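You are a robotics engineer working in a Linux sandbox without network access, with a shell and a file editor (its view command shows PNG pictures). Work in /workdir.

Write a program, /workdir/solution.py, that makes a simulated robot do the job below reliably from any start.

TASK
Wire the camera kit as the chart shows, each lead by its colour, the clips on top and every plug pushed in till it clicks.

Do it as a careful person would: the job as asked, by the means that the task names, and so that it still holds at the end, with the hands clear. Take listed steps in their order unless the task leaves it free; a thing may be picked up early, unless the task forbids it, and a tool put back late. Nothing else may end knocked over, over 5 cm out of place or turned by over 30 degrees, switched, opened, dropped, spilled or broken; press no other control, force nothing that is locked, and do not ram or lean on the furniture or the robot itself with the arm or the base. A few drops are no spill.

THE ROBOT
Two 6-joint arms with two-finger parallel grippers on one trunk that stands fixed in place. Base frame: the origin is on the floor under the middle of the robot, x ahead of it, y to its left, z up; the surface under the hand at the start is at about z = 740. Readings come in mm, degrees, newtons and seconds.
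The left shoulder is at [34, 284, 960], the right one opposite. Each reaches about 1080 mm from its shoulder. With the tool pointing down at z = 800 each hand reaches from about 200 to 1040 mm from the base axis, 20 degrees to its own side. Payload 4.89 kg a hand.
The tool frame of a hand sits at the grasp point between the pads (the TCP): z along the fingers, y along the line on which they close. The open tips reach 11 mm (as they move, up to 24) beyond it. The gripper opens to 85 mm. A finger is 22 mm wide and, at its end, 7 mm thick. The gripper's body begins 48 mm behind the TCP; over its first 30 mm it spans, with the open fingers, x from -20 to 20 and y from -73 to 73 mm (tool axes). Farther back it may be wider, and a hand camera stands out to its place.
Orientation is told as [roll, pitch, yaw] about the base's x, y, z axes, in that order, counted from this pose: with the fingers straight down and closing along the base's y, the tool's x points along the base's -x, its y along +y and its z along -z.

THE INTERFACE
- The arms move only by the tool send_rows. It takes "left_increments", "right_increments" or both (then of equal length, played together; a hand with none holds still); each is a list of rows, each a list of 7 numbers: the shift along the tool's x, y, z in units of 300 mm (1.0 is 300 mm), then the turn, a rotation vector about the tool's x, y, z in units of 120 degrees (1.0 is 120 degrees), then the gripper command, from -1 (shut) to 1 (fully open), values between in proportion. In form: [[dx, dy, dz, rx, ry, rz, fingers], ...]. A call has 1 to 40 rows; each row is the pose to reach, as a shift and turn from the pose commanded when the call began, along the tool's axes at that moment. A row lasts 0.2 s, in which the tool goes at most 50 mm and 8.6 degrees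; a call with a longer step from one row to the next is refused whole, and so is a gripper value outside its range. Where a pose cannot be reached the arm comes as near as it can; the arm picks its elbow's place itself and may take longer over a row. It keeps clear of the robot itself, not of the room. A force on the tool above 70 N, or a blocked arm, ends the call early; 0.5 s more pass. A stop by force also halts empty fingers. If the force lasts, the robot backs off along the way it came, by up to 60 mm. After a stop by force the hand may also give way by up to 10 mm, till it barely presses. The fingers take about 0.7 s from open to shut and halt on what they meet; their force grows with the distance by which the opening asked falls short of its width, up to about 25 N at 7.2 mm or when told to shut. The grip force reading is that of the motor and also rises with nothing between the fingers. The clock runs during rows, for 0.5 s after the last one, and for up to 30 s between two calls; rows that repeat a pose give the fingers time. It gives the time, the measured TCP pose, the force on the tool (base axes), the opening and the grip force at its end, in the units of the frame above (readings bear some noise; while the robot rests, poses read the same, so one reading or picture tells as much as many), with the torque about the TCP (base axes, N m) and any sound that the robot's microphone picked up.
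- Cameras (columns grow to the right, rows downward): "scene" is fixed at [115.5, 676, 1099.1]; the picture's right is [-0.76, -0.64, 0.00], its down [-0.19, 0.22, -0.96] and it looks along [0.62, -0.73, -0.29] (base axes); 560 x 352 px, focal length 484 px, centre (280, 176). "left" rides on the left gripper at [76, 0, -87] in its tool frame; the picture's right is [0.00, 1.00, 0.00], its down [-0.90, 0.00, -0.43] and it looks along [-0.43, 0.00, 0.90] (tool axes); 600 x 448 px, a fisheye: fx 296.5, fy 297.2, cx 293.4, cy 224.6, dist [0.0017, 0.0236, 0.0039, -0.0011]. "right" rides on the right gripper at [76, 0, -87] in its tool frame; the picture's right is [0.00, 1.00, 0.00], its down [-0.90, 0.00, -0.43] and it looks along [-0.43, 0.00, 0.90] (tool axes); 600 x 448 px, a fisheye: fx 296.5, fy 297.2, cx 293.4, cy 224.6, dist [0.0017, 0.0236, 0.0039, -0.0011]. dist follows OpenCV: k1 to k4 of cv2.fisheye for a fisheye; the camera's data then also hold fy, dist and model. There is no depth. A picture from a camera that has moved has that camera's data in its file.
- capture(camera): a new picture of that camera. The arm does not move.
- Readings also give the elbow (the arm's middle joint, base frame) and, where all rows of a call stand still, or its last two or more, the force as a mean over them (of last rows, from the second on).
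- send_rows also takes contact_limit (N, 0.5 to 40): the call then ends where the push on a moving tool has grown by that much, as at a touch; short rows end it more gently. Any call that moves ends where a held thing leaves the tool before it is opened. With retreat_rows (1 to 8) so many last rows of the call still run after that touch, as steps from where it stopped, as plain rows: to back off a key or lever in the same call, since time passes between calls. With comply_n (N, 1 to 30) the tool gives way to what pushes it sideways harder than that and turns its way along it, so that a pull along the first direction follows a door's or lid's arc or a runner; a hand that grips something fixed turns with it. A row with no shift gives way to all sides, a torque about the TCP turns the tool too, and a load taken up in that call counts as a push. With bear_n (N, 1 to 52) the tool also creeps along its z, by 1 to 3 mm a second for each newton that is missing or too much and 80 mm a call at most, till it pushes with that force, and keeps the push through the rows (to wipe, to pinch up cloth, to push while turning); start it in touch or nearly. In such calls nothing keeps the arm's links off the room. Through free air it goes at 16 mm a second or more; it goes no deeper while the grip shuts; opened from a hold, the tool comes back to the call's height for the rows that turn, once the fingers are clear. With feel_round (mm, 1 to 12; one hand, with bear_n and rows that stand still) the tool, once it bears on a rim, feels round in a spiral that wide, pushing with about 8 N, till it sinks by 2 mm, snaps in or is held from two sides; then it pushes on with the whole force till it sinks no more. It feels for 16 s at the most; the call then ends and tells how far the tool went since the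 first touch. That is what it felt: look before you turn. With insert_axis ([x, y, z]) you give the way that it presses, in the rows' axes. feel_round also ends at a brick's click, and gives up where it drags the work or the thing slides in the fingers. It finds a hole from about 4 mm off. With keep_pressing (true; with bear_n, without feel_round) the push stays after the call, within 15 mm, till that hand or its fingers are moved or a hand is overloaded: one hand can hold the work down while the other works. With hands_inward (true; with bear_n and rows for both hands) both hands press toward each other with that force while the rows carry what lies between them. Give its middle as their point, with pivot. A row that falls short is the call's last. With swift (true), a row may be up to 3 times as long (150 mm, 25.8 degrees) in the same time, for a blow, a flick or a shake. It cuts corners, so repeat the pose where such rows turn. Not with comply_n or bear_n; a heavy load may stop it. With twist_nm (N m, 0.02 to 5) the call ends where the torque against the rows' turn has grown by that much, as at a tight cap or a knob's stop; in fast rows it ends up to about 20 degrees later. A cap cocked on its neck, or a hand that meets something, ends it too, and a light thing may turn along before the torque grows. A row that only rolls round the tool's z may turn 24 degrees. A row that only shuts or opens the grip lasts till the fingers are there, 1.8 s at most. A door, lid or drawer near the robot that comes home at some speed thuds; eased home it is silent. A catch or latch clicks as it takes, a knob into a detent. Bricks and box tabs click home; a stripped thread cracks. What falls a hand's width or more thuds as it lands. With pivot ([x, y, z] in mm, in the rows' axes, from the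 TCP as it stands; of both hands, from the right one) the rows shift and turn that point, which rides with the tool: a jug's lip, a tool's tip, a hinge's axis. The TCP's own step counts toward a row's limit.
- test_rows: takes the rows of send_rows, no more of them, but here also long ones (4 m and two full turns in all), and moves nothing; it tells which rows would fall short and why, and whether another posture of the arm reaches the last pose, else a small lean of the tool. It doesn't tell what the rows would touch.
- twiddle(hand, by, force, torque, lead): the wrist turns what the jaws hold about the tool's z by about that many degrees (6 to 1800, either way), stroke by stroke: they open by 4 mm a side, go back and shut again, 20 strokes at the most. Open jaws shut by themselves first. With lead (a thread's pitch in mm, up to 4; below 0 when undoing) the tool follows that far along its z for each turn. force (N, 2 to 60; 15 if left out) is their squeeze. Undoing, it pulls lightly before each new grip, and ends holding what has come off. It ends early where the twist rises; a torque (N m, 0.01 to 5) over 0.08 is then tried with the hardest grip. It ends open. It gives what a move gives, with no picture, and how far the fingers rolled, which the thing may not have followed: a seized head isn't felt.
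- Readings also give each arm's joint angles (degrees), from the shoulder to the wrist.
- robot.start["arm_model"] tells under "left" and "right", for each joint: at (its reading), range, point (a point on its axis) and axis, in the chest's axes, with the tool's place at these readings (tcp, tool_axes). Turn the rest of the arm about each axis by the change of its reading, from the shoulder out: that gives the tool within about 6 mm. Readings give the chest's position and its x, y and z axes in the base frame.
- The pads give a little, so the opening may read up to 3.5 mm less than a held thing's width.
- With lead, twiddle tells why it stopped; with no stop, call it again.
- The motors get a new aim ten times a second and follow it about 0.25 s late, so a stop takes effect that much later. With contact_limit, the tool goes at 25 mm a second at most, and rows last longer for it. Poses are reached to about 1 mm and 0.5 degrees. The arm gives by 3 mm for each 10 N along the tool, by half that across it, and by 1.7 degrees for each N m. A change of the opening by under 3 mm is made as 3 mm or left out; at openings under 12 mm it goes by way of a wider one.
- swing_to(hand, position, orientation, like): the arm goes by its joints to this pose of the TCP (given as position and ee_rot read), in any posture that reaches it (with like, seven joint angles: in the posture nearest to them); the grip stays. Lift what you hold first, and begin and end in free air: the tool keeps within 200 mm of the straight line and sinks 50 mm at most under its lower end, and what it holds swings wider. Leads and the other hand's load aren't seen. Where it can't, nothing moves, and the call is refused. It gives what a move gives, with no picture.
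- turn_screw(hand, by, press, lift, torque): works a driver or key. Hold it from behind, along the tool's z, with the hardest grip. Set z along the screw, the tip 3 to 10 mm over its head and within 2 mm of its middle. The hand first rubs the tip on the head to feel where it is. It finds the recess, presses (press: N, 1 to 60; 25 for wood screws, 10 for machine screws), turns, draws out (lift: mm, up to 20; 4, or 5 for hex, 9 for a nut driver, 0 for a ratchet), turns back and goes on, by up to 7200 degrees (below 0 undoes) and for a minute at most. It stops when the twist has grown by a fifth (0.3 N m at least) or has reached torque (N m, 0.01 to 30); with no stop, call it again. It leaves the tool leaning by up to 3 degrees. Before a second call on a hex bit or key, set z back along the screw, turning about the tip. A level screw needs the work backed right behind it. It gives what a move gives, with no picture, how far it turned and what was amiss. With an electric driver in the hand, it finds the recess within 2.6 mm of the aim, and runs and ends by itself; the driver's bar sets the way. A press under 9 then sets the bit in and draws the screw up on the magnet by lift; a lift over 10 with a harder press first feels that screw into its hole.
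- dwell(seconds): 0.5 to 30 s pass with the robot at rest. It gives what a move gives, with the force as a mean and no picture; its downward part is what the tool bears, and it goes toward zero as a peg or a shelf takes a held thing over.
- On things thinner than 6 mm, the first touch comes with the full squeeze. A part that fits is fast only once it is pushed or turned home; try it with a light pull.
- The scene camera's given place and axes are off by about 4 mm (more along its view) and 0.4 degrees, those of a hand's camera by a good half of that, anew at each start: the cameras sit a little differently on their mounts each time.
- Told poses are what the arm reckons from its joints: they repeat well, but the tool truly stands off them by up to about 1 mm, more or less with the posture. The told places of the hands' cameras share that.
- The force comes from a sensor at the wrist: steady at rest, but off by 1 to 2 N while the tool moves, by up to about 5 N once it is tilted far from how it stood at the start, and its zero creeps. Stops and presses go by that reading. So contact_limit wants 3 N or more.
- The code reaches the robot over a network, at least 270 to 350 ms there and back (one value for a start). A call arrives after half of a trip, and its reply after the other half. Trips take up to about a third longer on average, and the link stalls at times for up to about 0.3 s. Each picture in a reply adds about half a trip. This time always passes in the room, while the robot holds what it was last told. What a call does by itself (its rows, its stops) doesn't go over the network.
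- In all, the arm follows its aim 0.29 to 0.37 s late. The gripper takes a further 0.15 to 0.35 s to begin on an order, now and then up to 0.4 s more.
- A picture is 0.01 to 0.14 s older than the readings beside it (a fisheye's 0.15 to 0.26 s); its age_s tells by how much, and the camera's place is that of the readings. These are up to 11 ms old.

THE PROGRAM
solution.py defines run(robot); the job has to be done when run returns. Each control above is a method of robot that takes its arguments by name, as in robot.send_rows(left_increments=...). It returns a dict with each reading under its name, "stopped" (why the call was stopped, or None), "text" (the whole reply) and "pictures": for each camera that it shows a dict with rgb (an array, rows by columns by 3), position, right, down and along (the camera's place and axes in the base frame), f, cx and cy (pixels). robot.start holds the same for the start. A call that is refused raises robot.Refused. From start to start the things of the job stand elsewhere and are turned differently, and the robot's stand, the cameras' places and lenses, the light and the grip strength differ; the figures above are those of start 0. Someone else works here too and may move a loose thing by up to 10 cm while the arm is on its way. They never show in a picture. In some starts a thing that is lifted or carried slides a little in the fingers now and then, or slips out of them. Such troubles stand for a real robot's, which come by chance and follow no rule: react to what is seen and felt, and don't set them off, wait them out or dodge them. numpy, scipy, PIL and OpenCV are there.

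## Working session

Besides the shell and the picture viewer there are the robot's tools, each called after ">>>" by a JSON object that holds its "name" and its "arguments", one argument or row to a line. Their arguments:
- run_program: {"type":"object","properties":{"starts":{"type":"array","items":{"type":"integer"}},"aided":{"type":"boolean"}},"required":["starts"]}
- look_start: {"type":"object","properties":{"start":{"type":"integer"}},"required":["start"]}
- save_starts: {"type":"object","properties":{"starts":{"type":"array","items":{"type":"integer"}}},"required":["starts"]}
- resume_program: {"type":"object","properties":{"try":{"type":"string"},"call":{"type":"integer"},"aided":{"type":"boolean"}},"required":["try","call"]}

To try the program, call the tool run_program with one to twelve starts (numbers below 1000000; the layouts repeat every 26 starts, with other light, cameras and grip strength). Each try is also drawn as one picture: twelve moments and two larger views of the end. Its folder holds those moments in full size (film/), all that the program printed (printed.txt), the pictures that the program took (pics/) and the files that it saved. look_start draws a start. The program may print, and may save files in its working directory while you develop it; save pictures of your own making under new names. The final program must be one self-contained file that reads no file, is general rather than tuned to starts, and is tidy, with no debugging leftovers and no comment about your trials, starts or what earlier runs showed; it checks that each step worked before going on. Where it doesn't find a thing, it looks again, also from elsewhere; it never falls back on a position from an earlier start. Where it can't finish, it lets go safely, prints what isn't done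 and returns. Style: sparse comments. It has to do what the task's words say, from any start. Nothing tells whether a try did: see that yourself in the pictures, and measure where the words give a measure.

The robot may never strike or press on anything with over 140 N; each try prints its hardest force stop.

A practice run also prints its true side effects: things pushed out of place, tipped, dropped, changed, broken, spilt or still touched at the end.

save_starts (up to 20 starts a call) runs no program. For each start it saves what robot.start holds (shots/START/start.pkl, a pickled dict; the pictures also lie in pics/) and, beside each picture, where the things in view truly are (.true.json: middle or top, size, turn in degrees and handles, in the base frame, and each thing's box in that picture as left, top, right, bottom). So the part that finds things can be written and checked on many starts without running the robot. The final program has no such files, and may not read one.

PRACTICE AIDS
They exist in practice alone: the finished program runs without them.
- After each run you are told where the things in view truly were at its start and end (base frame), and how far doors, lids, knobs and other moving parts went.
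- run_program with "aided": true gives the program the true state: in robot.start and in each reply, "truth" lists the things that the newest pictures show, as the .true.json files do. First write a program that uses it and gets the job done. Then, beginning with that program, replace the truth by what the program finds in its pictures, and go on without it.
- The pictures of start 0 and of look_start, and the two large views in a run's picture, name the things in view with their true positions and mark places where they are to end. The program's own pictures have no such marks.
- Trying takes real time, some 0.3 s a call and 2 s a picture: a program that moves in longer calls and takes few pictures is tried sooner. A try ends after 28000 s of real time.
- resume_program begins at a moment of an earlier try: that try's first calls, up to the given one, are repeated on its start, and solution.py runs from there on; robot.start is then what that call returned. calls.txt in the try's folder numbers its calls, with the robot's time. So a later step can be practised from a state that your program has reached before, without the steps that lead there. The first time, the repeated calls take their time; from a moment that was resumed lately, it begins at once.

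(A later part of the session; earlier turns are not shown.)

```bash
cd /workdir && cat src/b_cam.py src/c_kit.py src/d_plug.py
```

```text
class Lens:
    """A fisheye camera at a pose."""

    def __init__(self, picture, origin, axes):
        self.picture, self.origin, self.axes = picture, origin, axes

    def project(self, points):
        p = self.picture
        q = (points - self.origin) @ self.axes.T
        radius = np.hypot(q[..., 0], q[..., 1]) + 1e-9
        angle = np.arctan2(radius, q[..., 2])
        scale = angle * np.polyval([*p["dist"][::-1], 1.0], angle ** 2) / radius
        return np.stack([p["f"] * q[..., 0] * scale + p["cx"], p["fy"] * q[..., 1] * scale + p["cy"]], -1)

    def sample(self, image, points, outside=0.0):
        uv = self.project(points).astype(np.float32)
        return cv2.remap(image, uv[..., 0], uv[..., 1], cv2.INTER_LINEAR, borderValue=outside)

    def outline(self, points):
        return cv2.convexHull(np.clip(self.project(points), -2000, 2000).round().astype(np.int32).reshape(-1, 2))


# Edges of an open pad in the tool frame, y from its face: ends, way to the brighter side, samples.
PAD_EDGES = [((-10.9, 0, -19), (-10.9, 0, 3), (-1, 0, 0), 8), ((-5, 0, 10.8), (6, 0, 10.8), (0, 0, 1), 5),
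             ((11, 2.1, -21), (11, 2.1, 6), (0, 1, 0), 8), ((11, 7.4, -21), (11, 7.4, -2), (0, -1, 0), 6),
             ((11, 3.4, -25.6), (11, 6.1, -25.6), (0, 0, 1), 4), ((10.5, 0.5, 9.6), (10.5, 1.3, 9.6), (0, 0, 1), 3)]


def locate_camera(picture, opening):
    """The camera's place in the tool frame from the open pads' edges, and how well they match (0 to 1)."""
    points, bright, along = [], [], []
    for mirror in ([1, 1, 1], [1, -1, 1]):
        for start, end, way, count in PAD_EDGES:
            points += list((np.linspace(start, end, count) + [0, opening / 2, 0]) * mirror)
            bright += [np.multiply(way, mirror)] * count
            along += [np.subtract(end, start) * mirror] * count
    points = np.array(points)
    lens = Lens(picture, CAMERA_AT, CAMERA_AXES)
    uv = lens.project(points)
    normal = (lens.project(points + 0.01 * np.array(along)) - uv)[:, ::-1] * [-1, 1]
    normal *= np.sign(((lens.project(points + 0.1 * np.array(bright)) - uv) * normal).sum(1))[:, None]
    normal /= np.linalg.norm(normal, axis=1, keepdims=True)

    grey = cv2.GaussianBlur(picture["rgb"].astype(np.float32).mean(2), (0, 0), 0.8)
    light = np.log(grey + 15)
    span = np.arange(-8, 8.1, 0.5)
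    shifts = lattice(span, span, span).reshape(-1, 1, 3)
    uv = lens.project(points - shifts)
    score = np.clip(pixels(light, uv + 1.3 * normal) - pixels(light, uv - 1.3 * normal), -0.3, 0.3).mean(1) / 0.3
    shift = shifts[score.argmax(), 0]

    steps = np.arange(-2.5, 2.51, 0.1)
    across = lens.project(points - shift)[:, None] + steps[:, None] * normal[:, None]
    rise = pixels(grey, across + 0.7 * normal[:, None], 3) - pixels(grey, across - 0.7 * normal[:, None], 3)
    edges = across[np.arange(len(points)), rise.argmax(1)]
    clear = rise.max(1) > 3
    fit = least_squares(lambda s: ((lens.project(points - s) - edges) * normal).sum(1) * clear,
                        shift, loss="soft_l1", f_scale=0.3)
    return CAMERA_AT + fit.x, score.max()


class View(Lens):
    """A hand camera's picture, with maps of how much each pixel looks like each lead."""

    # Direction of each colour from the table's, in log(R/G) and log(B/G), and how far it has to lie.
    HUES = {"red": (12, 0.14, 0.34), "yellow": (-92, 0.08, 0.18), "green": (-158, 0.14, 0.34), "blue": (135, 0.38, 0.56)}
    NARROW_GRIPPER = np.array([(243, 236), (344, 236), (372, 284), (440, 300), (530, 448), (57, 448), (147, 300), (215, 284)])

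    def __init__(self, picture, origin, axes):
        super().__init__(picture, origin, axes)
        rgb = picture["rgb"]
        logs = np.log(cv2.GaussianBlur(rgb.astype(np.float32), (0, 0), 0.7) + 8)
        self.light = np.log(cv2.GaussianBlur(rgb.astype(np.float32).mean(2), (0, 0), 0.6) + 10)
        rows, columns = np.indices(rgb.shape[:2])
        self.free = (np.hypot(columns - picture["cx"], rows - picture["cy"]) < 325).astype(np.float32)
        cv2.fillPoly(self.free, [self.NARROW_GRIPPER], 0.0)
        self.open = self.free.copy()  # dbg
        self.chroma = logs[..., [0, 2]] - logs[..., 1:2]
        self.maps = self.unmasked = self.things = self.white = None

    def classify(self, hidden):
        """Works out the colour maps; hidden lists point sets whose outlines aren't table."""
        for points in hidden:
            cv2.fillConvexPoly(self.free, self.outline(points), 0.0)
        free = self.free > 0
        if free.sum() < 1000:
            free = np.ones_like(free)
        chroma = self.chroma - np.median(self.chroma[free], axis=0)
        plain = (free & (np.linalg.norm(chroma, axis=2) < 0.09)).astype(np.float32)
        weight = cv2.GaussianBlur(plain, (0, 0), 12) + 1e-3
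        chroma -= cv2.GaussianBlur(chroma * plain[..., None], (0, 0), 12) / weight[..., None]
        weight = cv2.GaussianBlur(plain, (0, 0), 7) + 1e-4
        dark = (cv2.GaussianBlur(self.light * plain, (0, 0), 7) + 1e-4 * np.median(self.light[free])) / weight - self.light

        size = np.linalg.norm(chroma, axis=2)
        hue = np.degrees(np.arctan2(chroma[..., 1], chroma[..., 0]))
        maps = {}
        for name, (way, low, high) in self.HUES.items():
            strength = size * ramp(np.abs(wrap(hue - way)), 40, 25)
            peak = np.clip(cv2.dilate(strength, np.ones((5, 5))), 1e-3, 0.7)
            maps[name] = ramp(strength / peak, 0.25, 0.6) * ramp(peak, low, high)
        coloured = cv2.dilate(np.max(list(maps.values()), 0), np.ones((5, 5)))
        bluish = (chroma[..., 1] - chroma[..., 0]) / np.sqrt(2)
        ridge = cv2.morphologyEx(self.light, cv2.MORPH_BLACKHAT, disk(9))
        maps["black"] = np.max([ramp(dark, 0.05, 0.3) * ramp(bluish, 0.02, 0.1), ramp(dark, 0.7, 1.0), ramp(ridge, 0.27, 0.55)], 0) * (1 - coloured)
        lead = np.max(list(maps.values()), 0)
        self.things = (np.maximum(ramp(size, 0.08, 0.18), lead) * self.free).astype(np.float32)
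        # Glare and clips leave pale gaps in a plug's colour.
        pale = ramp(size, 0.06, 0.14) * (1 - lead)
        self.maps = {name: ((m + pale * cv2.morphologyEx(m * self.free, cv2.MORPH_CLOSE, disk(19))) * self.free).astype(np.float32)
                     for name, m in maps.items()}
        self.unmasked = {name: m.astype(np.float32) for name, m in maps.items()}
        self.white = (ramp(bluish, 0.03, 0.12) * ramp(size, 0.6, 0.45) * ramp(dark, 0.7, 0.35)).astype(np.float32)

    def others(self, colour):
        return np.max([m for name, m in self.maps.items() if name != colour], 0)


@dataclass(eq=False)
class Kit:
    """The row of devices: the foot of the front under port 1, and the way into the sockets."""
    origin: np.ndarray
    yaw: float

    def place(self, local):
        return self.origin + np.asarray(local, float) @ np.array([*heading(self.yaw), UP])

    def local(self, points):
        return (points - self.origin) @ np.array([*heading(self.yaw), UP]).T

    def socket(self, name, before=0.0):
        return self.place([-before, SOCKETS[name], SOCKET_HEIGHT])

    def on_worktop(self, points, margin=0.0):
        flat = self.local(points)[..., :2]
        return np.all((flat > WORKTOP[0] + margin) & (flat < WORKTOP[1] - margin), axis=-1)

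    def solids(self, plugged):
        """Boxes (low corner, high corner) in the kit's axes round the cases, domes and seated plugs."""
        boxes = [([0, right, 0], [depth, left, CASE_HEIGHT]) for right, left, depth, _, _ in CASES]
        for right, left, depth, _, _ in CASES[:3]:
            boxes.append(([4, right + 4, CASE_HEIGHT], [depth, left - 4, 66]))
            boxes.append(([11, right + 11, CASE_HEIGHT], [depth, left - 11, DOME_TOP]))
        boxes += [([-42, SOCKETS[name] - 7, SOCKET_HEIGHT - 7], [0, SOCKETS[name] + 7, SOCKET_HEIGHT + 9]) for name in plugged]
        return np.array(boxes, float)

    def hidden(self, plugged):
        """Point sets round what hides the table."""
        sets = []
        for low, high in self.solids(plugged):
            for right in np.arange(low[1] - 2, high[1] + 2, 45):
                sets.append(self.place(lattice([low[0] - 2, high[0] + 2], [right, min(right + 46, high[1] + 2)], [low[2], high[2] + 2])))
        for right in np.arange(-700, 600, 50):
            sets.append(self.place(lattice([90, 200, 400, 1000], [right, right + 52], [0, 60])))
        return sets

    def loop(self, colour):
        """The curve that a lead will lie in once both its plugs are in."""
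        first, second = (self.socket(name, 36) for name in CHART[colour])
        t = np.linspace(0, 1, 60)[:, None]
        curves = [first + (second - first) * t * t * (3 - 2 * t) - 3 * t * (1 - t) * bulge * heading(self.yaw)[0]
                  for bulge in range(100, 260, 5)]
        return min(curves, key=lambda curve: abs(apart(curve[1:], curve[:-1]).sum() - (LEAD - 40)))


def find_kit(views):
    """Matches the row's fronts, first by their colours along the foot, then by their edges."""
    step = 2.0
    plane = lattice(np.arange(560, 1080, step), np.arange(-900, 900, step), [TABLE])[:, :, 0]
    ahead, left = np.arange(-24, 24, step), np.arange(-500, 356, step)
    pattern = np.zeros((len(ahead), len(left), 2), np.float32)
    for right_end, left_end, _, light, blue in CASES:
        pattern[np.ix_(ahead > 1, (left > right_end) & (left < left_end))] = light, 2 * blue
    pattern -= pattern.mean((0, 1))

    looks = [np.dstack([v.light, 2 * (v.chroma[..., 1] - v.chroma[..., 0])]) for v in views]
    total, weight = 0.0, 1e-9
    for view, look in zip(views, looks):
        seen = view.sample(view.free, plane) > 0.99
        flat = view.sample(look, plane)
        near = (seen / np.linalg.norm(plane - view.origin, axis=2) ** 12 * 1e32)[..., None]
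        total, weight = total + near * (flat - np.median(flat[seen], axis=0)), weight + near
    match = cv2.matchTemplate((total / weight).astype(np.float32), pattern, cv2.TM_CCOEFF_NORMED)
    i, j = np.unravel_index(np.nanargmax(match), match.shape)
    if match[i, j] < 0.6:
        return None
    rough = plane[i, j] - [ahead[0], left[0], 0]

    inside, outside = [], []
    for right_end, left_end, _, _, _ in CASES:
        for y in np.arange(right_end + 5, left_end - 4, 6):
            inside += [(0, y, 4)]
            outside += [(-2, y, 0)]
        for z in (5, 9, 13):
            inside += [(0, right_end + 2, z), (0, left_end - 2, z)]
            outside += [(0, right_end - 2, z), (0, left_end + 2, z)]

    def contrast(kit):
        score = 0.0
        for view, look in zip(views, looks):
            a, b = kit.place([inside]), kit.place([outside])
            near = np.abs(a[..., 1] - view.origin[1]) < 330
            change = np.linalg.norm(view.sample(look, a) - view.sample(look, b), axis=-1)
            score += (np.minimum(change, 1.5) * view.sample(view.free, a) * near).sum()
        return score

    kit = Kit(rough, 0.0)
    for size in (2.0, 0.5):
        span = size * np.arange(-3, 4)
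        kit = max((Kit(kit.origin + [x, y, 0], kit.yaw + turn / 5) for x in span for y in span for turn in span[1:-1]), key=contrast)
    return kit


def find_socket(view, kit, name, expected):
    """Where the socket's dark mouth is, and its contrast (0 to 1); the height is taken as expected."""
    ahead, left = heading(kit.yaw)
    if name in CHART["black"]:
        angles = np.linspace(0, 2 * np.pi, 24, endpoint=False)
        outward = np.outer(np.cos(angles), left) + np.outer(np.sin(angles), UP)
        rim = 3.0 * outward
    else:
        rim, outward = [], []
        for side in (1, -1):
            rim += [t * left + side * 4.4 * UP for t in np.linspace(-5, 5, 8)]
            rim += [side * 6.2 * left + t * UP for t in np.linspace(-3.3, 3.3, 6)]
            outward += [side * UP] * 8 + [side * left] * 6
    gap = 0.55 * np.array(outward)
    span = np.arange(-7, 7.1, 0.2)
    spots = expected + lattice(span, span).reshape(-1, 1, 2) @ np.array([ahead, left])
    step = pixels(view.light, view.project(spots + rim + gap)) - pixels(view.light, view.project(spots + rim - gap))
    score = np.clip(step, -0.4, 0.4).mean(1) / 0.4
    return spots[score > 0.97 * score.max(), 0].mean(0) if score.max() > 0 else expected, score.max()


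@dataclass(eq=False)
class Shape:
    """A plug along its axis, from the point that the fingers take."""
    rear: float
    front: float
    tip: float
    half_width: float
    half_height: float
    keyed: bool

    def sections(self):
        """Level slices of the coloured parts: rear, front, half width, height."""
        h = self.half_height
        if self.keyed:
            body = [(self.rear, self.front, self.half_width, z) for z in np.linspace(0.7, 2 * h - 0.7, 4)]
        else:
            body = [(self.rear, self.front, h * np.cos(a), h + h * np.sin(a)) for a in np.radians([-60, -30, 0, 30, 60])]
        return body + [(self.rear - 5, self.rear + 3, 3.7, h), (self.rear - 10, self.rear, 3.0, h), (self.rear - 22, self.rear, 2.2, h)]


RJ45 = Shape(rear=-10.0, front=16.0, tip=28.5, half_width=7.0, half_height=6.0, keyed=True)
BARREL = Shape(rear=-11.0, front=17.0, tip=25.0, half_width=6.5, half_height=6.5, keyed=False)


def shape_of(colour):
    return BARREL if colour == "black" else RJ45


@dataclass(eq=False)
class Plug:
    colour: str
    at: np.ndarray
    yaw: float
    score: float = 0.0
    range: float = 0.0
    fresh: bool = False


def silhouette(shape, spot, yaw, points, eye):
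    """Signed distance of points on a level plane from the plug's outline as seen from the eye."""
    ahead, left = heading(yaw)
    offset = points - spot
    lean = (spot - eye) / (eye[2] - spot[2])
    along, across = offset @ ahead, offset @ left
    distance = np.inf
    for rear, front, half, height in shape.sections():
        shift = lean * (TABLE + height - spot[2])
        a = np.abs(along - shift @ ahead - (rear + front) / 2) - (front - rear) / 2 + 1.5
        b = np.abs(across - shift @ left) - half + 1.5
        distance = np.minimum(distance, np.hypot(np.maximum(a, 0), np.maximum(b, 0)) + np.minimum(np.maximum(a, b), 0) - 1.5)
    return distance


def fit_plug(view, colour, spot, known):
    """Fits the plug's outline to the colour map near a spot; known weighs the pixels that tell."""
    shape = shape_of(colour)
    blur = max(0.5, np.linalg.norm(spot - view.origin) / 330)

    def drawn(at, yaw, points):
        return 1 / (1 + np.exp(np.clip(silhouette(shape, at, yaw, points, view.origin) / blur * 2, -30, 30)))

    def patch(at, yaw, size):
        ahead, left = heading(yaw)
        grid = lattice(np.arange(-30 - size, 27 + size), np.arange(-13 - size, 14 + size))
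        return grid, at + grid @ np.array([ahead, left])

    best = (-np.inf,)
    for yaw in range(-180, 180, 12):
        _, points = patch(spot, yaw, 12)
        model = drawn(spot, yaw, patch(spot, yaw, 0)[1]).astype(np.float32)
        signed = (2 * view.sample(view.maps[colour], points) - 0.8) * view.sample(known, points)
        match = cv2.matchTemplate(signed, model - 0.25, cv2.TM_CCORR)
        i, j = np.unravel_index(match.argmax(), match.shape)
        best = max(best, (match[i, j], yaw, tuple(points[i + 30, j + 13])))
    yaw, at = float(best[1]), np.array(best[2])

    for _ in range(2):
        grid, points = patch(at, yaw, 0)
        seen, weight = view.sample(view.maps[colour], points), view.sample(known, points)
        if shape.keyed:
            lean = (at - view.origin) / (view.origin[2] - at[2]) * 7 @ np.array(heading(yaw)).T
            weight = weight * ~((grid[..., 0] - lean[0] > shape.front - 10) & (np.abs(grid[..., 1] - lean[1]) < 3.8))
        fit = least_squares(lambda q: ((drawn(at + [q[0], q[1], 0], yaw + q[2], points) - seen) * weight).ravel(),
                            np.zeros(3), loss="soft_l1", f_scale=0.4, max_nfev=12)
        at, yaw = at + [fit.x[0], fit.x[1], 0], yaw + fit.x[2]
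    model = drawn(at, yaw, points)
    shared = (np.minimum(model, seen) * weight).sum()
    missing, extra = (np.maximum(model - seen, 0) * weight).sum(), (np.maximum(seen - model, 0) * weight).sum()
    score = shared / (shared + missing + 0.5 * extra + 0.2 * (model * (1 - weight)).sum() + 1e-6)

    def along_axis(ahead, left, up):
        return at + lattice(ahead, left, [up])[:, :, 0] @ np.array([*heading(yaw), UP])

    nose = along_axis(np.arange(shape.front + 2, shape.tip + 1), [-2, -1, 0, 1, 2], 2.0 * shape.keyed)
    if shape.keyed:
        shine = ramp(view.sample(view.white, nose).mean(), 0.1, 0.5)
    else:
        body = np.median(view.sample(view.light, along_axis([-4, 0, 4], [-3, 0, 3], 0.0)))
        shine = ramp(view.sample(view.light, nose).max() - body, 0.25, 0.5)
    shine = max(shine, 0.5 * (1 - view.sample(known, nose).mean()))
    return Plug(colour, at, wrap(yaw), score * (0.75 + 0.25 * shine), np.linalg.norm(at - view.origin), True)


def find_plugs(view, colour, kit):
    """The loose plugs of one colour in a view, best first."""
    height = view.origin[2] - TABLE
    span = np.arange(-1, 1, 1.5 / min(1.4 * height, 520)) * min(1.4 * height, 520)
    plane = view.origin * [1, 1, 0] + lattice(span, span, [TABLE + shape_of(colour).half_height])[:, :, 0]
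    crowded = cv2.blur(view.sample(view.things, plane), (35, 35)) > 0.6 * cv2.blur(view.sample(view.free, plane), (35, 35))
    usable = ~crowded & (apart(plane, view.origin) < 1.4 * height) & kit.on_worktop(plane, -15)
    known = (view.free * (1 - cv2.dilate(view.others(colour), np.ones((3, 3))))).astype(np.float32)
    window = disk(9).astype(np.float32) / disk(9).sum()
    mass = cv2.filter2D(view.sample(view.maps[colour], plane) * usable, -1, window)
    mass /= np.maximum(cv2.filter2D(view.sample(known, plane), -1, window), 0.6)
    fits = []
    while len(fits) < 5 and mass.max() > 0.55:
        i, j = np.unravel_index(mass.argmax(), mass.shape)
        fits.append(fit_plug(view, colour, plane[i, j], known))
        cv2.circle(mass, (int(j), int(i)), 10, 0.0, -1)
    plugs = []
    for plug in sorted(fits, key=lambda p: -p.score):
        if plug.score > 0.6 and all(apart(plug.at, other.at) > 12 for other in plugs):
            plugs.append(plug)
    return plugs[:2]


def straight(start, end, way, count):
    """Samples of an edge and of its mirror image, each with the way across it."""
    return [[point * mirror, np.multiply(way, mirror)] for point in np.linspace(start, end, count) for mirror in ([1, 1, 1], [1, -1, 1])]


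def rounded(x, radius, angles):
    return [[(x, radius * np.sin(a), radius * np.cos(a)), (0, np.sin(a), np.cos(a))] for a in np.radians(angles)]


# The edges that the hand's camera sees on a plug between the pads.
HELD_EDGES = {
    RJ45: np.array(straight((28.5, 1, 3), (28.5, 4.6, 3), (1, 0, 0), 3) + straight((16, 3.9, 5), (16, 5.6, 5), (1, 0, 0), 3)
                   + straight((9.3, 0.3, 7), (9.3, 1.7, 7), (1, 0, 0), 3) + straight((11, 2.8, 6.8), (14, 2.8, 6.4), (0, 1, 0), 2)
                   + straight((-10, 4.9, -6), (-10, 6, -6), (1, 0, 0), 2) + straight((-10, 1, 6), (-10, 5, 6), (1, 0, 0), 2)
                   + straight((-16, 3.4, 0), (-19, 3.1, 0), (0, 1, 0), 2) + straight((-22, 2.2, 0), (-24, 2.2, 0), (0, 1, 0), 1)
                   + rounded(-20, 3, [-35, -12, 12, 35])),
    BARREL: np.array(rounded(25, 1.7, [-50, -25, 0, 25, 50]) + straight((23, 1.6, 0), (24.3, 1.6, 0), (0, 1, 0), 2)
                     + rounded(16, 6.5, [-45, -30, -8, 0, 8, 30, 45]) + rounded(-12, 6.5, [-30, -10, 10, 30])
                     + straight((-17, 3.1, 0), (-20, 2.6, 0), (0, 1, 0), 3) + straight((-22.5, 2.1, 0), (-24, 2.1, 0), (0, 1, 0), 2)
                     + rounded(-20.7, 2.7, [-35, -12, 12, 35])),
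}


def fit_held(view, shape, origin, axes, give):
    """A held plug's origin and axes (rows), how far its nose has dipped from the pose expected, and the match (0 to 1)."""
    logs = np.log(cv2.GaussianBlur(view.picture["rgb"].astype(np.float32), (0, 0), 0.6) + 12)
    points, ways = HELD_EDGES[shape].transpose(1, 0, 2)

    def drawn(pose, points):
        c, s = np.cos(np.radians(pose[..., 3:])), np.sin(np.radians(pose[..., 3:]))
        x, y, z = points.T
        local = np.stack(np.broadcast_arrays(c * x + s * z, y, c * z - s * x), -1) + pose[..., None, :3]
        return view.project(origin + local @ axes)

    def contrast(uv, gap):
        sides = [cv2.remap(logs, (uv + side * gap).astype(np.float32), None, cv2.INTER_LINEAR) for side in (1, -1)]
        return np.linalg.norm(sides[0] - sides[1], axis=-1)

    normal = drawn(np.zeros(4), points + 0.1 * ways) - drawn(np.zeros(4), points)
    normal /= np.linalg.norm(normal, axis=1, keepdims=True)
    poses = lattice(np.arange(-7, 7.1, 0.5), np.arange(-0.8, 0.9, 0.4), np.arange(-4, 6.1), np.arange(-20, 19, 2)).reshape(-1, 4)
    spreads = [2.5, 1.0, give, 6.0] + np.abs(poses[:, 3:]) * [0, 0, 0.13, 0]
    match = np.sqrt(np.minimum(contrast(drawn(poses, points), 0.9 * normal) / 0.8, 1)).mean(1)
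    best = (match - 0.003 * np.sum((poses / spreads) ** 2, 1)).argmax()
    pose, spread = poses[best], spreads[best]
    steps = np.arange(-1.6, 1.61, 0.1)
    for _ in range(2):
        across = drawn(pose, points)[:, None] + steps[:, None] * normal[:, None]
        rise = contrast(across, 0.7 * normal[:, None])
        edges = across[np.arange(len(points)), rise.argmax(1)]
        weight = ramp(rise.max(1), 0.04, 0.25) * (np.abs(steps[rise.argmax(1)]) < 1.55)
        pose = least_squares(lambda q: np.append(((drawn(q, points) - edges) * normal).sum(1) * weight, 0.6 * q / spread),
                             pose, loss="soft_l1", f_scale=0.4).x
    dipped = Rotation.from_euler("y", pose[3], degrees=True).as_matrix().T @ axes
    return origin + pose[:3] @ axes, dipped, pose[3], match[best]


def held_rightly(view, colour, origin, axes):
    """Whether the plug between the pads has this colour and, if it has a clip, has it on top."""
    def patch(ahead, left, up):
        return origin + lattice(ahead, left, [up])[:, :, 0] @ axes

    spine = patch(np.arange(-22, 4), [-1.5, 0, 1.5], 3.0)
    shares = {name: view.sample(image, spine).mean() for name, image in view.unmasked.items()} | {"black": 0.35}
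    if max(shares, key=shares.get) != colour:
        return False
    palest = np.log(view.picture["rgb"].min(2).astype(np.float32) + 12)
    clip, beside = (view.sample(palest, patch([11, 12, 13, 14], left, 6.3)).mean() for left in ([-1, 0, 1], [-4.6, 4.6]))
    view.clip = clip - beside  # dbg
    return colour == "black" or clip - beside > 0.2
```

```bash
cd /workdir && cat src/e_surface.py src/f_hand.py src/z_log.py
```

```text
class Surface:
    """The table from above: a layer for each lead's colour, and one for anything at all."""

    CELL = 1.5

    def __init__(self, kit):
        self.kit = kit
        ahead, left = (np.arange(low - 30, high + 30, self.CELL) for low, high in WORKTOP.T)
        self.cells = kit.place(lattice(ahead, left, [3.0])[:, :, 0])
        self.layers = {name: np.zeros(self.cells.shape[:2], np.float32) for name in [*CHART, "things"]}
        self.sharpness = np.zeros(self.cells.shape[:2], np.float32)

    def update(self, view, plugged):
        height = view.origin[2] - TABLE
        distance = np.linalg.norm(self.cells - view.origin, axis=2)
        sharpness = height / distance ** 2 * (view.sample(view.free, self.cells) > 0.99) * (distance < 1.8 * height)
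        better = sharpness > self.sharpness
        self.sharpness[better] = sharpness[better]
        self.layers["things"][better] = view.sample(view.things, self.cells)[better]
        for colour, sockets in CHART.items():
            # A cable sags from a seated plug to the table.
            reach = np.min([apart(self.cells, self.kit.socket(name)) if name in plugged else distance + 1e3 for name in sockets], 0)
            rise = (SOCKET_HEIGHT - 3) * np.exp(-(np.maximum(reach - 40, 0) / 60) ** 2)
            self.layers[colour][better] = view.sample(view.maps[colour], self.cells + rise[..., None] * UP)[better]

    def moved(self, colour):
        self.sharpness *= 0.25
        self.layers[colour][:] = 0

    def sample(self, layer, points):
        index = (self.kit.local(points)[..., :2] - WORKTOP[0] + 30) / self.CELL
        return map_coordinates(layer, np.moveaxis(index, -1, 0), order=1)

    def obstacles(self, colours):
        """Two layers of some leads, without specks: all of them, and their plugs alone."""
        layers = [ramp(self.layers[colour], 0.35, 0.7) for colour in colours]
        layers = [layer * ramp(cv2.GaussianBlur(layer, (0, 0), 6), 0.07, 0.11) for layer in layers]
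        return np.max(layers, 0), np.max([cv2.morphologyEx(layer, cv2.MORPH_OPEN, disk(7)) for layer in layers], 0)

    def crowd(self, colour):
        """A layer that grows from 0 to 1 toward the other leads."""
        taken = cv2.GaussianBlur(self.obstacles(all_but(colour))[0], (0, 0), 1.0) > 0.4
        gap = cv2.distanceTransform((~taken).astype(np.uint8), cv2.DIST_L2, 3) * self.CELL
        return ramp(gap, 34, 12).astype(np.float32)

    def clutter(self, obstacles, spot, yaw, width, ahead=12.5, own=False):
        """The areas (mm2) of what bars a hold, and of cables under the fingertips; own counts the lead itself among those."""
        side = opening_for(width) / 2 + 9
        grid = lattice(np.arange(-12.5, ahead), np.arange(-side, side + 0.1))
        points, across = spot + grid @ np.array(heading(yaw)), np.abs(grid[..., 1])
        leads, plugs = (self.sample(layer, points) for layer in obstacles)
        anything = self.sample(self.layers["things"], points) * (across > width / 2 + 6) * own
        between = across < 4.5
        beside = ~between & (grid[..., 0] < 13)
        return np.array([(leads * between + plugs * beside).sum(), (np.maximum(leads, anything) * beside).sum()])

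    def covers(self, obstacles, colour, spots):
        """Whether the obstacles lie across a traced cable."""
        fine = np.linspace(spots[:-1], spots[1:], 4)
        return np.any(self.sample(obstacles[0], fine) - self.sample(self.layers[colour], fine) > 0.5)

    def trace(self, colour, spot, yaw):
        """Follows a cable from a spot along a heading: its points, 5 mm apart, and their headings."""
        own = self.layers[colour]
        trail = own + 0.3 * np.max([self.layers[other] for other in all_but(colour)], 0)
        turns, steps, shifts = np.arange(-25, 26, 2.5), np.arange(3, 16), np.arange(-4, 4.1, 0.5)
        spots, yaws, sure = [spot], [yaw], 1
        for _ in range(int((LEAD - 40) / 5)):
            score = self.sample(trail, np.array([spot + np.outer(steps, heading(yaw + turn)[0]) for turn in turns])).mean(1)
            if score.max() < 0.2 or len(spots) > sure + 12:
                break
            yaw += 0.7 * turns[score > 0.9 * score.max()].mean()
            spot = spot + 5 * heading(yaw)[0]
            across = spot + np.outer(shifts, heading(yaw)[1])
            weight = self.sample(own, across) + 0.02
            spot = (spot + weight @ across / weight.sum()) / 2
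            spots.append(spot)
            yaws.append(yaw)
            if weight.max() > 0.4:
                sure = len(spots)
        return np.array(spots[:sure]), np.array(yaws[:sure])

    def cable_at(self, colour, spot, yaw):
        """The middle and heading of the cable near a spot, and how surely it is there (0 to 1)."""
        trials = [(spot + shift * heading(yaw)[1], yaw + turn) for shift in np.arange(-10, 10.1, 0.5) for turn in range(-24, 25, 4)]
        strip = lattice(np.arange(-11, 12, 2), [-1.2, 0, 1.2])
        scores = self.sample(self.layers[colour], np.array([at + strip @ np.array(heading(angle)) for at, angle in trials])).mean((1, 2))
        return *trials[scores.argmax()], scores.max()


def all_but(colour):
    return [other for other in CHART if other != colour]


def opening_for(width):
    return NARROW if width > 2 * CABLE else 13.0


# Boxes round the nearly shut gripper and its camera: from, to, half width, and height over the fingertips from, to.
GRIPPER = [(-11, 11, 21, 0, 38), (-20, 20, 26, 38, 72), (-14, 14, 44, 42, 72), (-20, 20, 70, 72, 102),
           (-45, 45, 70, 102, 130), (-105, -40, 25, 85, 130)]
GRIPPER_POINTS = np.vstack([lattice(-np.linspace(back, front, 7), np.linspace(-half, half, 13), TIP - np.linspace(low, high, 6)).reshape(-1, 3)
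                            for back, front, half, low, high in GRIPPER])


def standing(lean):
    """The pinch point's height when the fingertips stand on the table."""
    return (TIP - PINCH[2]) * np.cos(np.radians(lean)) + 11 * abs(np.sin(np.radians(lean)))


class Hand:
    """One arm with its gripper and camera.

    A stop is (place, yaw, lean); its place is that of self.point, which rides with the tool.
    """

    WRIST, REACH, TWIST = 242.0, 912.0, 165.0

    def __init__(self, robot, side, sounds):
        self.robot, self.side, self.sounds = robot, side, sounds
        self.sign = 1 if side == "left" else -1
        self.shoulder = np.add(robot.start["chest position"], robot.start["arm_model"][side]["point"][0])
        self.reply = robot.start
        self.tcp, self.axes = self.measured
        self.point = PINCH
        self.opening = NARROW
        picture = robot.start["pictures"][side]
        self.told_offset = picture["position"] - self.tcp - self.tool_axes(picture) @ CAMERA_AT
        place, match = locate_camera(picture, self.width)
        self.camera_at = place if match > 0.7 else CAMERA_AT

    @property
    def measured(self):
        roll, lean, yaw = self.reply[self.side + "_ee_rot"]
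        return np.array(self.reply[self.side + "_position"], float), orientation(yaw, lean, roll)

    @property
    def position(self):
        tcp, axes = self.measured
        return tcp + axes @ self.point

    @property
    def force(self):
        return np.array(self.reply[self.side + "_force"], float)

    @property
    def width(self):
        return self.reply[self.side + "_gripper_width"]

    @property
    def aim(self):
        """The stop commanded last."""
        _, lean, yaw = Rotation.from_matrix(self.axes @ FINGERS_DOWN).as_euler("xyz", degrees=True)
        bearing = self.bearing(self.tcp)
        return self.tcp + self.axes @ self.point, bearing + wrap(yaw - bearing), lean

    def bearing(self, place):
        """The yaw at which the last joint is in the middle of its range."""
        x, y, _ = place - self.shoulder
        return np.degrees(np.arctan2(y, x)) + 12 * self.sign

    def stretch(self, place, yaw, lean):
        """The share of the arm's reach that the pinch point takes at a stop."""
        if abs(yaw - self.bearing(place)) > self.TWIST:
            return np.inf
        return np.linalg.norm(place - orientation(yaw, lean)[:, 2] * (self.WRIST + PINCH[2]) - self.shoulder) / self.REACH

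    @staticmethod
    def tool_axes(picture):
        return Rotation.from_matrix(np.array([picture["right"], picture["down"], picture["along"]]).T @ CAMERA_AXES).as_matrix()

    def look(self):
        reply = self.robot.capture(camera=self.side)
        self.listen(reply)
        picture = reply["pictures"][self.side]
        axes = self.tool_axes(picture)
        tcp = picture["position"] - self.told_offset - axes @ CAMERA_AT
        view = View(picture, tcp + axes @ self.camera_at, CAMERA_AXES @ axes.T)
        view.tcp, view.tool = tcp, axes
        return view

    def listen(self, reply):
        if reply.get("heard"):
            self.sounds.append(str(reply["heard"]))

    def poses(self, stops, step):
        """TCP poses, a row apart, through the stops."""
        poses, last = [], np.hstack(self.aim)
        for stop in map(np.hstack, stops):
            change = stop - last
            count = max(1, int(np.ceil(max(np.linalg.norm(change[:3]) / step, np.linalg.norm(change[3:]) / 7.5))))
            for between in np.linspace(last, stop, count + 1)[1:]:
                axes = orientation(*between[3:])
                poses.append((between[:3] - axes @ self.point, axes))
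            last = stop
        return poses

    def rows(self, poses):
        grip = self.opening / 42.5 - 1
        return [[*(self.axes.T @ (tcp - self.tcp) / 300).tolist(),
                 *(Rotation.from_matrix(self.axes.T @ axes).as_rotvec(degrees=True) / 120).tolist(), grip] for tcp, axes in poses]

    def arrived(self, reply, pose):
        """Takes in the reply to rows that end in a pose; whether the hand got there."""
        self.reply = reply
        self.listen(reply)
        (tcp, axes), (true_tcp, true_axes) = pose, self.measured
        if reply["stopped"] or "out of reach" in reply["text"] or np.linalg.norm(tcp - true_tcp) > 12:
            self.tcp, self.axes = true_tcp, true_axes
            return False
        trust = 0.3 * (np.linalg.norm(self.force) < 3)
        slip = Rotation.from_matrix(axes.T @ true_axes).as_rotvec()
        self.tcp, self.axes = tcp + trust * (true_tcp - tcp), axes @ Rotation.from_rotvec(trust * slip).as_matrix()
        return True

    def follow(self, poses, **options):
        for first in range(0, len(poses), 40):
            part = poses[first:first + 40]
            if not self.arrived(self.robot.send_rows(**{self.side + "_increments": self.rows(part)}, **options), part[-1]):
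                return False
        return True

    def move(self, *stops, step=42.0, **options):
        """Goes through the stops; False if something ended the move early."""
        return self.follow(self.poses(stops, step), **options)

    def shift(self, offset, **options):
        place, yaw, lean = self.aim
        return self.move((place + offset, yaw, lean), **options)

    def grip(self, opening):
        self.opening = opening
        self.follow([(self.tcp, self.axes)])

    def rise(self):
        """The stop, if one is needed, that lifts the hand clear."""
        place, yaw, lean = self.aim
        return [(at_height(place, HOVER - 25), yaw, lean)] if place[2] < TABLE + HOVER - 30 else []

    def travel(self, place, yaw, lean):
        """Goes to a stop in free air, or as near as the arm reaches."""
        for _ in range(30):
            if not 1 < self.stretch(place, yaw, lean) < np.inf:
                break
            place = place + 5 * (self.shoulder - place) * [1, 1, 0] / apart(self.shoulder, place)
        self.opening = NARROW
        return self.move(*self.rise(), (place, yaw, lean))

    def let_go(self, opening):
        self.point = PINCH
        self.grip(opening)
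        place, yaw, lean = self.aim
        self.move((place + 20 * UP, yaw, lean), (at_height(place, HOVER - 25), yaw, lean), step=25)


def move_together(robot, plans):
    """Moves both hands at once; plans maps a hand to its stops."""
    paths = {hand: hand.poses(stops, 42.0) for hand, stops in plans.items()}
    count = max(len(path) for path in paths.values())
    paths = {hand: path + path[-1:] * (count - len(path)) for hand, path in paths.items()}
    for first in range(0, count, 40):
        parts = {hand: path[first:first + 40] for hand, path in paths.items()}
        reply = robot.send_rows(**{hand.side + "_increments": hand.rows(part) for hand, part in parts.items()})
        if not all([hand.arrived(reply, part[-1]) for hand, part in parts.items()]):
            return




_run = run
def run(robot):
    import pickle, time, traceback
    log = []
    def strip(r):
        r = dict(r)
        if r.get("pictures"):
            r["pictures"] = {k: {a: b for a, b in p.items() if a != "rgb"} for k, p in r["pictures"].items()}
        return r
    class Spy:
        start = robot.start
        Refused = robot.Refused
        def __getattr__(self, name):
            def call(**kw):
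                t = time.time()
                if log and log[-1][2].get('t', 0) > 900:
                    raise SystemExit('debug cap')
                r = getattr(robot, name)(**kw)
                log.append((name, kw, strip(r), time.time() - t))
                return r
            return call
    import builtins
    def say(*a):
        with open("say.txt", "a") as f:
            builtins.print(f"[{len(log)}]", *a, file=f)
        if "not done" in str(a[0]) or a[0] == "real":
            builtins.print(*a)
    globals()["print"] = say
    t0 = time.time()
    try:
        _run(Spy())
    except SystemExit:
        say('not done: debug cap')
    finally:
        pickle.dump((strip(robot.start), log), open("log.pkl", "wb"))
        say("real", round(time.time() - t0), "in calls", round(sum(x[3] for x in log)), "pictures", sum(x[0] == "capture" for x in log), round(sum(x[3] for x in log if x[0] == "capture")))
```

```bash
cd /workdir && sed -n 205,250p src/g_job.py; cat runs/016_start23/say.txt | head -120; cat lg.py rp.py sm.py
```

```text
    def hold_on(self, plug, socket):
        """The best hold to take a plug to its socket with; None if it can't be taken as it lies."""
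        if not plug.score:
            return None
        shape, yaw = shape_of(plug.colour), unwound(plug, socket)
        obstacles = self.surface.obstacles(all_but(plug.colour))
        options = [(np.inf, None)]
        for back in (0, 3, 6):
            spot, width = plug.at - back * heading(yaw)[0], 2 * shape.half_width
            barred, cables = self.surface.clutter(obstacles, spot, yaw, width, shape.tip + back, plug.range < 300)
            for hand, lean in product(self.hands, LEANS):
                hold = Hold(hand, spot, yaw, lean, width, cables > 10)
                if barred < self.tolerance(plug.colour) and not self.collides(*hold.stop(), self.plugged):
                    effort = self.effort(hand, hold.stop(), (self.kit.socket(socket, 12 + back), self.kit.yaw, lean))
                    options.append((barred / 10 + min(cables, 20) / 15 + back / 8 - lean / 8 + effort, hold))
        return min(options, key=lambda option: option[0])[1]

    def place_costs(self, plug, socket, yaw):
        """Places round a plug, and how badly it would lie at each with that yaw."""
        places = plug.at + lattice(*[np.arange(-240, 241, 6)] * 2, [0]).reshape(-1, 3)
        places = places[self.kit.on_worktop(places, 25) & (self.kit.local(places)[:, 0] < -58)]
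        crowd = self.surface.crowd(plug.colour)
        cost = sum(1.5 * self.surface.sample(crowd, places + ahead * heading(yaw)[0]) for ahead in (-10, 15))
        cost += apart(places, self.kit.socket(socket, 60)) / 150 + 2 * ramp(apart(places, plug.at), 30, 15)
        for end in self.loose[plug.colour] + self.seated(plug.colour):
            if apart(end.at, plug.at) > 25:
                cost += 2 * ramp(apart(places, end.at), 90, 35)
        return places, cost

    def spots_along(self, plug):
        """Where a lead may be taken to move a plug: (way back from it, spot, yaw toward it, width, raised)."""
        colour, obstacles = plug.colour, self.surface.obstacles(all_but(plug.colour))
        found = [(back, plug.at - back * heading(plug.yaw)[0], plug.yaw, 2 * shape_of(colour).half_width)
                 for back in (0, 7, 14, -8, -15, -22) if plug.score]
        for end in [plug] + [end for end in self.loose[colour] + self.seated(colour) if apart(end.at, plug.at) > 25]:
            spots, yaws = self.trace(end)
            for i in range(3, len(spots) - 2, 2):
                back, yaw = (20 + 5 * i, yaws[i] + 180) if end is plug else (LEAD - 20 - 5 * i, yaws[i])
                on_cable = self.surface.sample(self.surface.layers[colour], spots[i - 2:i + 3]).mean() > 0.45
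                if on_cable and (0 if end is plug else 80) < back < 260:
                    found.append((back, spots[i], yaw, CABLE))
        for back, spot, yaw, width in found:
            barred, cables = self.surface.clutter(obstacles, spot, yaw, width, own=width > CABLE and plug.range < 300)
            if barred + cables * (width == CABLE) < self.tolerance(colour):
                yield back, spot, yaw, width, width > CABLE and cables > 10
[6] order ('red', 'green', 'black', 'blue', 'yellow') {('red', 'blue'): 0.6, ('red', 'green'): 0.5, ('blue', 'green'): 0.5, ('blue', 'red'): 0.5}
[9] red 0 [('port 1', [-91.0, -72.0], 12, 0.9, 0), ('DOOR', [-122.0, 53.0], 12, 0.87, 0)]
[11]   close [-89.1 -71.9] 13 0.89 [0. 0.] ('left', 0, np.False_, -5.0)
[15]   take -0.1 14.1
[17]   nose moved [ 0.4  0.1 -1.7] dip -2.2 match 0.84 socket [1.  1.7 0. ] 1.0 True 0.87
[19]   in 0 0.9 6.4 [-4.9 -0.5  0.8] []
[20]   home 0 [13.2 -0.5  0.2] [-26.1   4.    4.9] ['snap']
[23] order ('red', 'green', 'black', 'blue', 'yellow') {}
[25] red 0 [('DOOR', [-122.0, 57.0], -2, 0.88, 0)]
[27]   close [-120.4   56.4] -2 0.89 [0. 0.] ('left', 0, np.False_, -5.0)
[31]   take -0.1 14.1
[33]   nose moved [-0.1 -0.  -1.4] dip -0.0 match 0.78 socket [-0.5  1.9  0. ] 1.0 True 0.81
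[35]   in 0 0.9 6.5 [-5.2  0.8 -0.2] []
[36]   home 0 [13.3  0.3  0.5] [-25.8   1.3   4.6] ['snap']
[39] order ('blue', 'green', 'yellow', 'black') {('blue', 'green'): 0.5}
[43] blue 0 [('UPLINK', [-145.0, 41.0], -61, 0.85, 1), ('RECORDER', [-201.0, -203.0], -56, 0.88, 0)]
[46]   close [-199.3 -203.6] -56 0.89 [0. 0.] ('right', 0, np.False_, -5.0)
[50]   take -0.4 14.1
[52]   nose moved [ 0.8  0.2 -0.8] dip 0.0 match 0.84 socket [0.7 1.  0. ] 1.0 True 0.64
[54]   in 0 0.9 7.0 [-4.3  0.6  0.2] []
[55]   home 0 [14.   0.4 -0. ] [-24.6  -0.7   2.5] ['snap']
[58] order ('blue', 'green', 'yellow', 'black') {('red', 'green'): 0.6, ('red', 'blue'): 0.6}
[63] blue 0 [('UPLINK', [-140.0, 40.0], -67, 0.87, 2)]
[65]   close [-141.8   39.4] -63 0.81 [  2. 157.] ('left', 0, np.True_, -5.0)
[68]   take 5.3 14.1
[70]   nose moved [ 1.1  0.2 -8.9] dip -13.9 match 0.77 socket [ 1.4 -0.1  0. ] 1.0 True 1.22
[74] order ('blue', 'green', 'yellow', 'black') {}
[76] blue 1 [('UPLINK', [-77.0, -76.0], -55, 0.84, 0)]
[78]   close [-76.5 -78.4] -51 0.85 [0. 0.] ('left', 0, np.False_, -5.0)
[82]   take -0.1 14.1
[84]   nose moved [ 1.1 -0.   0.5] dip 8.4 match 0.77 socket [ 1.3 -0.1  0. ] 1.0 True 0.61
[86]   in 0 0.9 6.5 [-4.4  0.8  0.3] []
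[87]   home 0 [13.2 -0.6  0.3] [-22.9   3.4   3.1] ['snap']
[90] order ('green', 'black', 'yellow') {('red', 'yellow'): 0.6, ('red', 'green'): 1.1}
[94] green 0 [('port 4', [-110.0, -143.0], -8, 0.91, 0), ('TILL', [-62.0, -17.0], -14, 0.69, 2)]
[96]   close [-109.3 -142.1] -6 0.9 [0. 0.] ('left', 0, np.False_, -5.0)
[100]   take -0.1 14.1
[102]   nose moved [-0.6  0.1 -0.4] dip -0.6 match 0.84 socket [1.2 1.4 0. ] 1.0 True 0.62
[104]   in 0 0.9 7.0 [-4.2  0.3 -0.3] []
[105]   home 0 [13.8 -0.1  0.4] [-21.9   3.8   2. ] ['snap']
[108] order ('green', 'black', 'yellow') {('red', 'yellow'): 1.2, ('red', 'green'): 0.6}
[114] green 0 [('TILL', [-58.0, -18.0], -14, 0.82, 2)]
[116]   close [-57.  -17.8] -14 0.84 [  1. 151.] None
[116]   pull plan green [-101.   -7.] -13 [-7. 50.] back 45 turn 13 raised False cost 1.57 122
[118]   cable [-101.   -7.] -13 0.99 0
[122]   take 0.1 3.8
[126] order ('green', 'yellow', 'black') {('red', 'green'): 0.6}
[128] green 1 [('TILL', [-89.0, -7.0], -12, 0.89, 0)]
[130]   close [-87.6  -7.4] -14 0.89 [0. 0.] ('left', 0, np.False_, -5.0)
[134]   take -0.2 14.1
[136]   nose moved [ 0.1 -0.   0.2] dip 0.5 match 0.73 socket [0.5 0.4 0. ] 1.0 True 0.86
[138]   in 0 0.9 6.9 [-3.  -0.9 -1.8] []
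[139]   home 0 [14.9 -0.2  0.1] [-18.4   0.5   2.1] ['snap']
[147] press DOOR 14.1 [-20.3 296.   25.2] True []
[154] press TILL 14.1 [-24.4  86.   25.3] True []
[160] press port 1 0.0 [-24.6   0.   25.4] False []
[165] press port 4 19.8 [-25.1 -87.2  29.8] False []
[172] press UPLINK 14.1 [ -23.6 -116.9   25.9] True []
[180] press RECORDER 14.1 [ -24.5 -248.8   25.3] True []
[182] order ('green', 'yellow', 'red', 'black') {}
[185] green 0 [('port 4', [-16.0, -93.0], 0, 0.65, 2)]
[187]   close [-15.4 -85.3] -2 0.77 [0. 0.] ('left', 6, np.False_, -5.0)
[191]   take 0.0 13.4
[192]   snag 0 [-0.7 -0.5 -0.8] [ 13. -86.   7.]
[193]   carry failed [-6.6  2.1  0.5] 13.4 None
[196] order ('green', 'yellow', 'black', 'red') {('blue', 'red'): 1.1}
[200] green 1 [('port 4', [-19.0, -85.0], -2, 0.63, 1)]
[202]   close [-17.2 -85.2] -1 0.72 [0. 0.] ('left', 3, np.False_, -5.0)
[206]   take -0.2 13.4
[207]   snag 0 [ 0.5 -0.9 -0.4] [ 11. -85.   6.]
[208]   carry failed [-4.8  1.6  0.1] 13.4 None
[211] order ('green', 'yellow', 'black', 'red') {('blue', 'red'): 1.1}
[215] green 2 [('port 4', [-19.0, -85.0], -2, 0.64, 1)]
[217]   close [-15.7 -85.5] -2 0.77 [0. 0.] ('left', 6, np.False_, -5.0)
[221]   take -0.1 13.4
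[222]   snag 0 [ 0.2 -1.1 -1.4] [ 13. -86.   6.]
[223]   carry failed [ 0.5 -1.  -0.8] 13.4 None
[226] order ('red', 'green', 'black', 'yellow') {('red', 'yellow'): 0.5, ('blue', 'red'): 1.1}
[228] red 0 [('port 1', [-64.0, -59.0], -28, 0.87, 1)]
[230]   close [-61.4 -59.5] -28 0.87 [  0. 142.] ('left', 0, np.True_, -5.0)
[233]   take 4.9 14.7
[235]   nose moved [-0.1 -0.2 -0.3] dip 0.5 match 0.81 socket [0.7 1.3 0. ] 1.0 True 0.65
[237]   in 0 0.9 3.8 [-0.9 -1.1 -0.5] []
[238]   home 0 [ 6.6 -0.3  1.1] [0.4 0.3 3.3] []
[240]   home -3.5 [15.8 -0.4  1. ] [-14.1   1.3   1.8] ['snap']
[243] order ('green', 'yellow', 'black') {('blue', 'green'): 0.5}
[247] green 3 [('port 4', [-24.0, -84.0], -2, 0.64, 1)]
[249]   close [-14.9 -85.7] -2 0.76 [0. 0.] ('left', 6, np.True_, -5.0)
[249]   pull plan green [-29. -85.] -2 [-132.    0.] back 14 turn 0 raised True cost 3.05 144
[252]   take 5.6 14.1
[256] order ('green', 'yellow', 'black') {}
[260] green 4 [('port 4', [-24.0, -84.0], -3, 0.62, 1)]
[262]   close [-16.1 -85.6] -2 0.77 [0. 0.] ('left', 6, np.True_, -5.0)
[265]   take 4.7 14.1
[266]   snag 0 [-0.1  0.9  0.1] [ 12. -86.   7.]
[267]   carry failed [-4.6  5.3  0.4] 13.4 None
[270] order ('green', 'black', 'yellow') {('red', 'yellow'): 0.5}
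[274] green 5 [('port 4', [-24.0, -84.0], -1, 0.62, 1)]
[276]   close [-14.2 -85.5] 0 0.79 [0. 0.] ('left', 6, np.True_, -5.0)
[279]   take 4.9 13.4
[280]   snag 0 [ 1.  -0.9 -0.3] [ 14. -86.   6.]
[281]   carry failed [ 0.8 -0.9  0. ] 13.4 None
[284] order ('green', 'yellow', 'black') {}
[288] green 6 [('port 4', [-24.0, -85.0], -1, 0.62, 1)]
[290]   close [-14.8 -86.2] 0 0.78 [0. 0.] ('left', 6, np.True_, -5.0)
[293]   take 4.8 13.4
[294]   snag 0 [ 0.8 -0.4 -0.5] [ 14. -86.   6.]
[295]   carry failed [ 1.1 -0.1 -0.6] 13.4 None
[298] order ('green', 'black', 'yellow') {('red', 'yellow'): 0.5}
[302] green 7 [('port 4', [-24.0, -85.0], -1, 0.64, 1)]
[304]   close [-14.4 -86.3] 0 0.79 [0. 0.] ('left', 6, np.True_, -5.0)
[304]   pull plan green [-28. -86.] 0 [-132.    0.] back 14 turn 0 raised True cost 2.91 159
[307]   take 5.1 13.4
[311] order ('green', 'black', 'yellow') {('red', 'yellow'): 0.5}
[315] green 8 [('port 4', [-18.0, -86.0], -1, 0.65, 1)]
[317]   close [-16.6 -86.6] 0 0.77 [0. 0.] ('left', 3, np.False_, -5.0)
[321]   take 0.0 13.4
[322]   snag 0 [-0.7  1.4 -0.4] [ 12. -86.   7.]
[323]   carry failed [-8.3  5.2 -0.3] 13.4 None
[326] order ('green', 'black', 'yellow') {('red', 'yellow'): 0.5}
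import pickle, sys, numpy as np
def load(run): return pickle.load(open(f'runs/{run}/log.pkl','rb'))
def show(run, a, b, colour=None):
    st, log = load(run)
    for i in range(a-1, min(b, len(log))):
        name, kw, r, t = log[i]
        side = 'left' if 'left_increments' in kw else 'right' if 'right_increments' in kw else kw.get('camera', kw.get('hand','left'))
        if name == 'capture':
            s = ''
            for th in r.get('truth', []):
                if 'plug' in th['name'] and (colour is None or colour in th['name']):
                    s += f" {th['name']} {th.get('centre')} {th.get('yaw')} t{th.get('tilt')};"
            print(i+1, name, side, s)
        else:
            n = len(kw.get(side+'_increments', []))
            print(i+1, name, side, n, {k:v for k,v in kw.items() if 'incre' not in k}, 't', r.get('t'), r.get(side+'_position'), r.get(side+'_ee_rot'), 'F', r.get(side+'_force'), 'T', r.get(side+'_wrist_torque'), 'w', r.get(side+'_gripper_width'), r.get('heard'), '|', r.get('stopped'))
if __name__ == '__main__':
    show(sys.argv[1], int(sys.argv[2]), int(sys.argv[3]), sys.argv[4] if len(sys.argv) > 4 else None)
"""Offline replay helpers: pictures of a run by call number."""
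import glob, pickle, re, cv2, numpy as np
exec(''.join(open(f).read() for f in sorted(glob.glob('/workdir/src/[a-y]_*.py'))))
import lib
def rgb(path): return cv2.imread(path)[:, :, ::-1].copy()
class Run:
    def __init__(s, name):
        s.name = name; d = f'/workdir/runs/{name}'
        s.start, s.log = pickle.load(open(d + '/log.pkl', 'rb'))
        files = [f for f in sorted(glob.glob(d + '/pics/*.png')) if '/000_' not in f]
        calls = [i + 1 for i, x in enumerate(s.log) if x[0] == 'capture']
        s.files = dict(zip(calls, files)); s.calls = calls
        for c in s.start['pictures']: s.start['pictures'][c]['rgb'] = rgb(f'{d}/pics/000_{c}.png')
        s.hands = {}
        for side in ('left', 'right'):
            s.hands[side] = Hand(s, side, [])
        s._kit = None
    def capture(s, camera):
        r = dict(s.log[s.cur - 1][2]); r['pictures'] = {camera: dict(r['pictures'][camera], rgb=rgb(s.files[s.cur]))}
        return r
    def view(s, call):
        s.cur = call; side = s.log[call - 1][1]['camera']
        return s.hands[side].look()
    def truth(s, call): return s.log[call - 1][2].get('truth', [])
    @property
    def kit(s):
        if s._kit is None: s._kit = find_kit([s.view(c) for c in s.calls[:2]])
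        return s._kit
def sheet(ims, cols, path, labels=None):
    ims = [np.ascontiguousarray(i) for i in ims]
    if labels:
        for i, l in zip(ims, labels): cv2.putText(i, str(l), (4, 16), 0, .55, (255, 255, 255), 3); cv2.putText(i, str(l), (4, 16), 0, .55, (0, 0, 0), 1)
    while len(ims) % cols: ims.append(np.zeros_like(ims[0]))
    lib.save(path, np.vstack([np.hstack(ims[i:i + cols]) for i in range(0, len(ims), cols)]))
if __name__ == '__main__':
    import sys
    ims = []; lab = []
    for a in sys.argv[1:]:
        n, cs = a.split(':'); r = Run(n)
        for c in cs.split(','):
            ims.append(rgb(r.files[int(c)])[::-1, ::-1]); lab.append(f'{n} {c}')
    sheet(ims, 2 if len(ims) < 5 else 3, 'v/s.png', lab)
"""Summary of runs by their debug prints."""
import glob, re, sys, pickle, numpy as np
for d in sorted(sum((glob.glob('runs/'+a+'*') for a in sys.argv[1:]),[]), key=lambda d:(d[5:8], int(d.split('start')[1]))):
    t=open(d+'/say.txt').read(); st,log=pickle.load(open(d+'/log.pkl','rb'))
    heard=[str(x[2].get('heard')) for x in log if x[2].get('heard')]
    n=lambda p: len(re.findall(p,t))
    stops=[x[2]['stopped'].split(': ')[-1][:30] for x in log if x[2].get('stopped') and 'as was asked' not in x[2]['stopped']]
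    print(d[5:], 't', round(max(x[2].get('t',0) for x in log)), 'steps', n(r'\] order'), 'shift', n('pull plan'), 'stopped', n('pull stopped'), 'nopull', n('no pull'), 'nohold', n('no hold'), 'gone', n('gone'), 'carryfail', n('carry failed'), 'looks', n('nose moved'), 'first', n(r'in 0 0.9'), 'retry', n(r'  in ')-n(r'in 0 0.9'), 'tilt', n(r'home -?[36]'), 'press', n(r'\] press'), 'heard', {h:heard.count(h) for h in set(heard)}, set(stops) or '', 'NOT DONE' if 'not done' in t else '')
```

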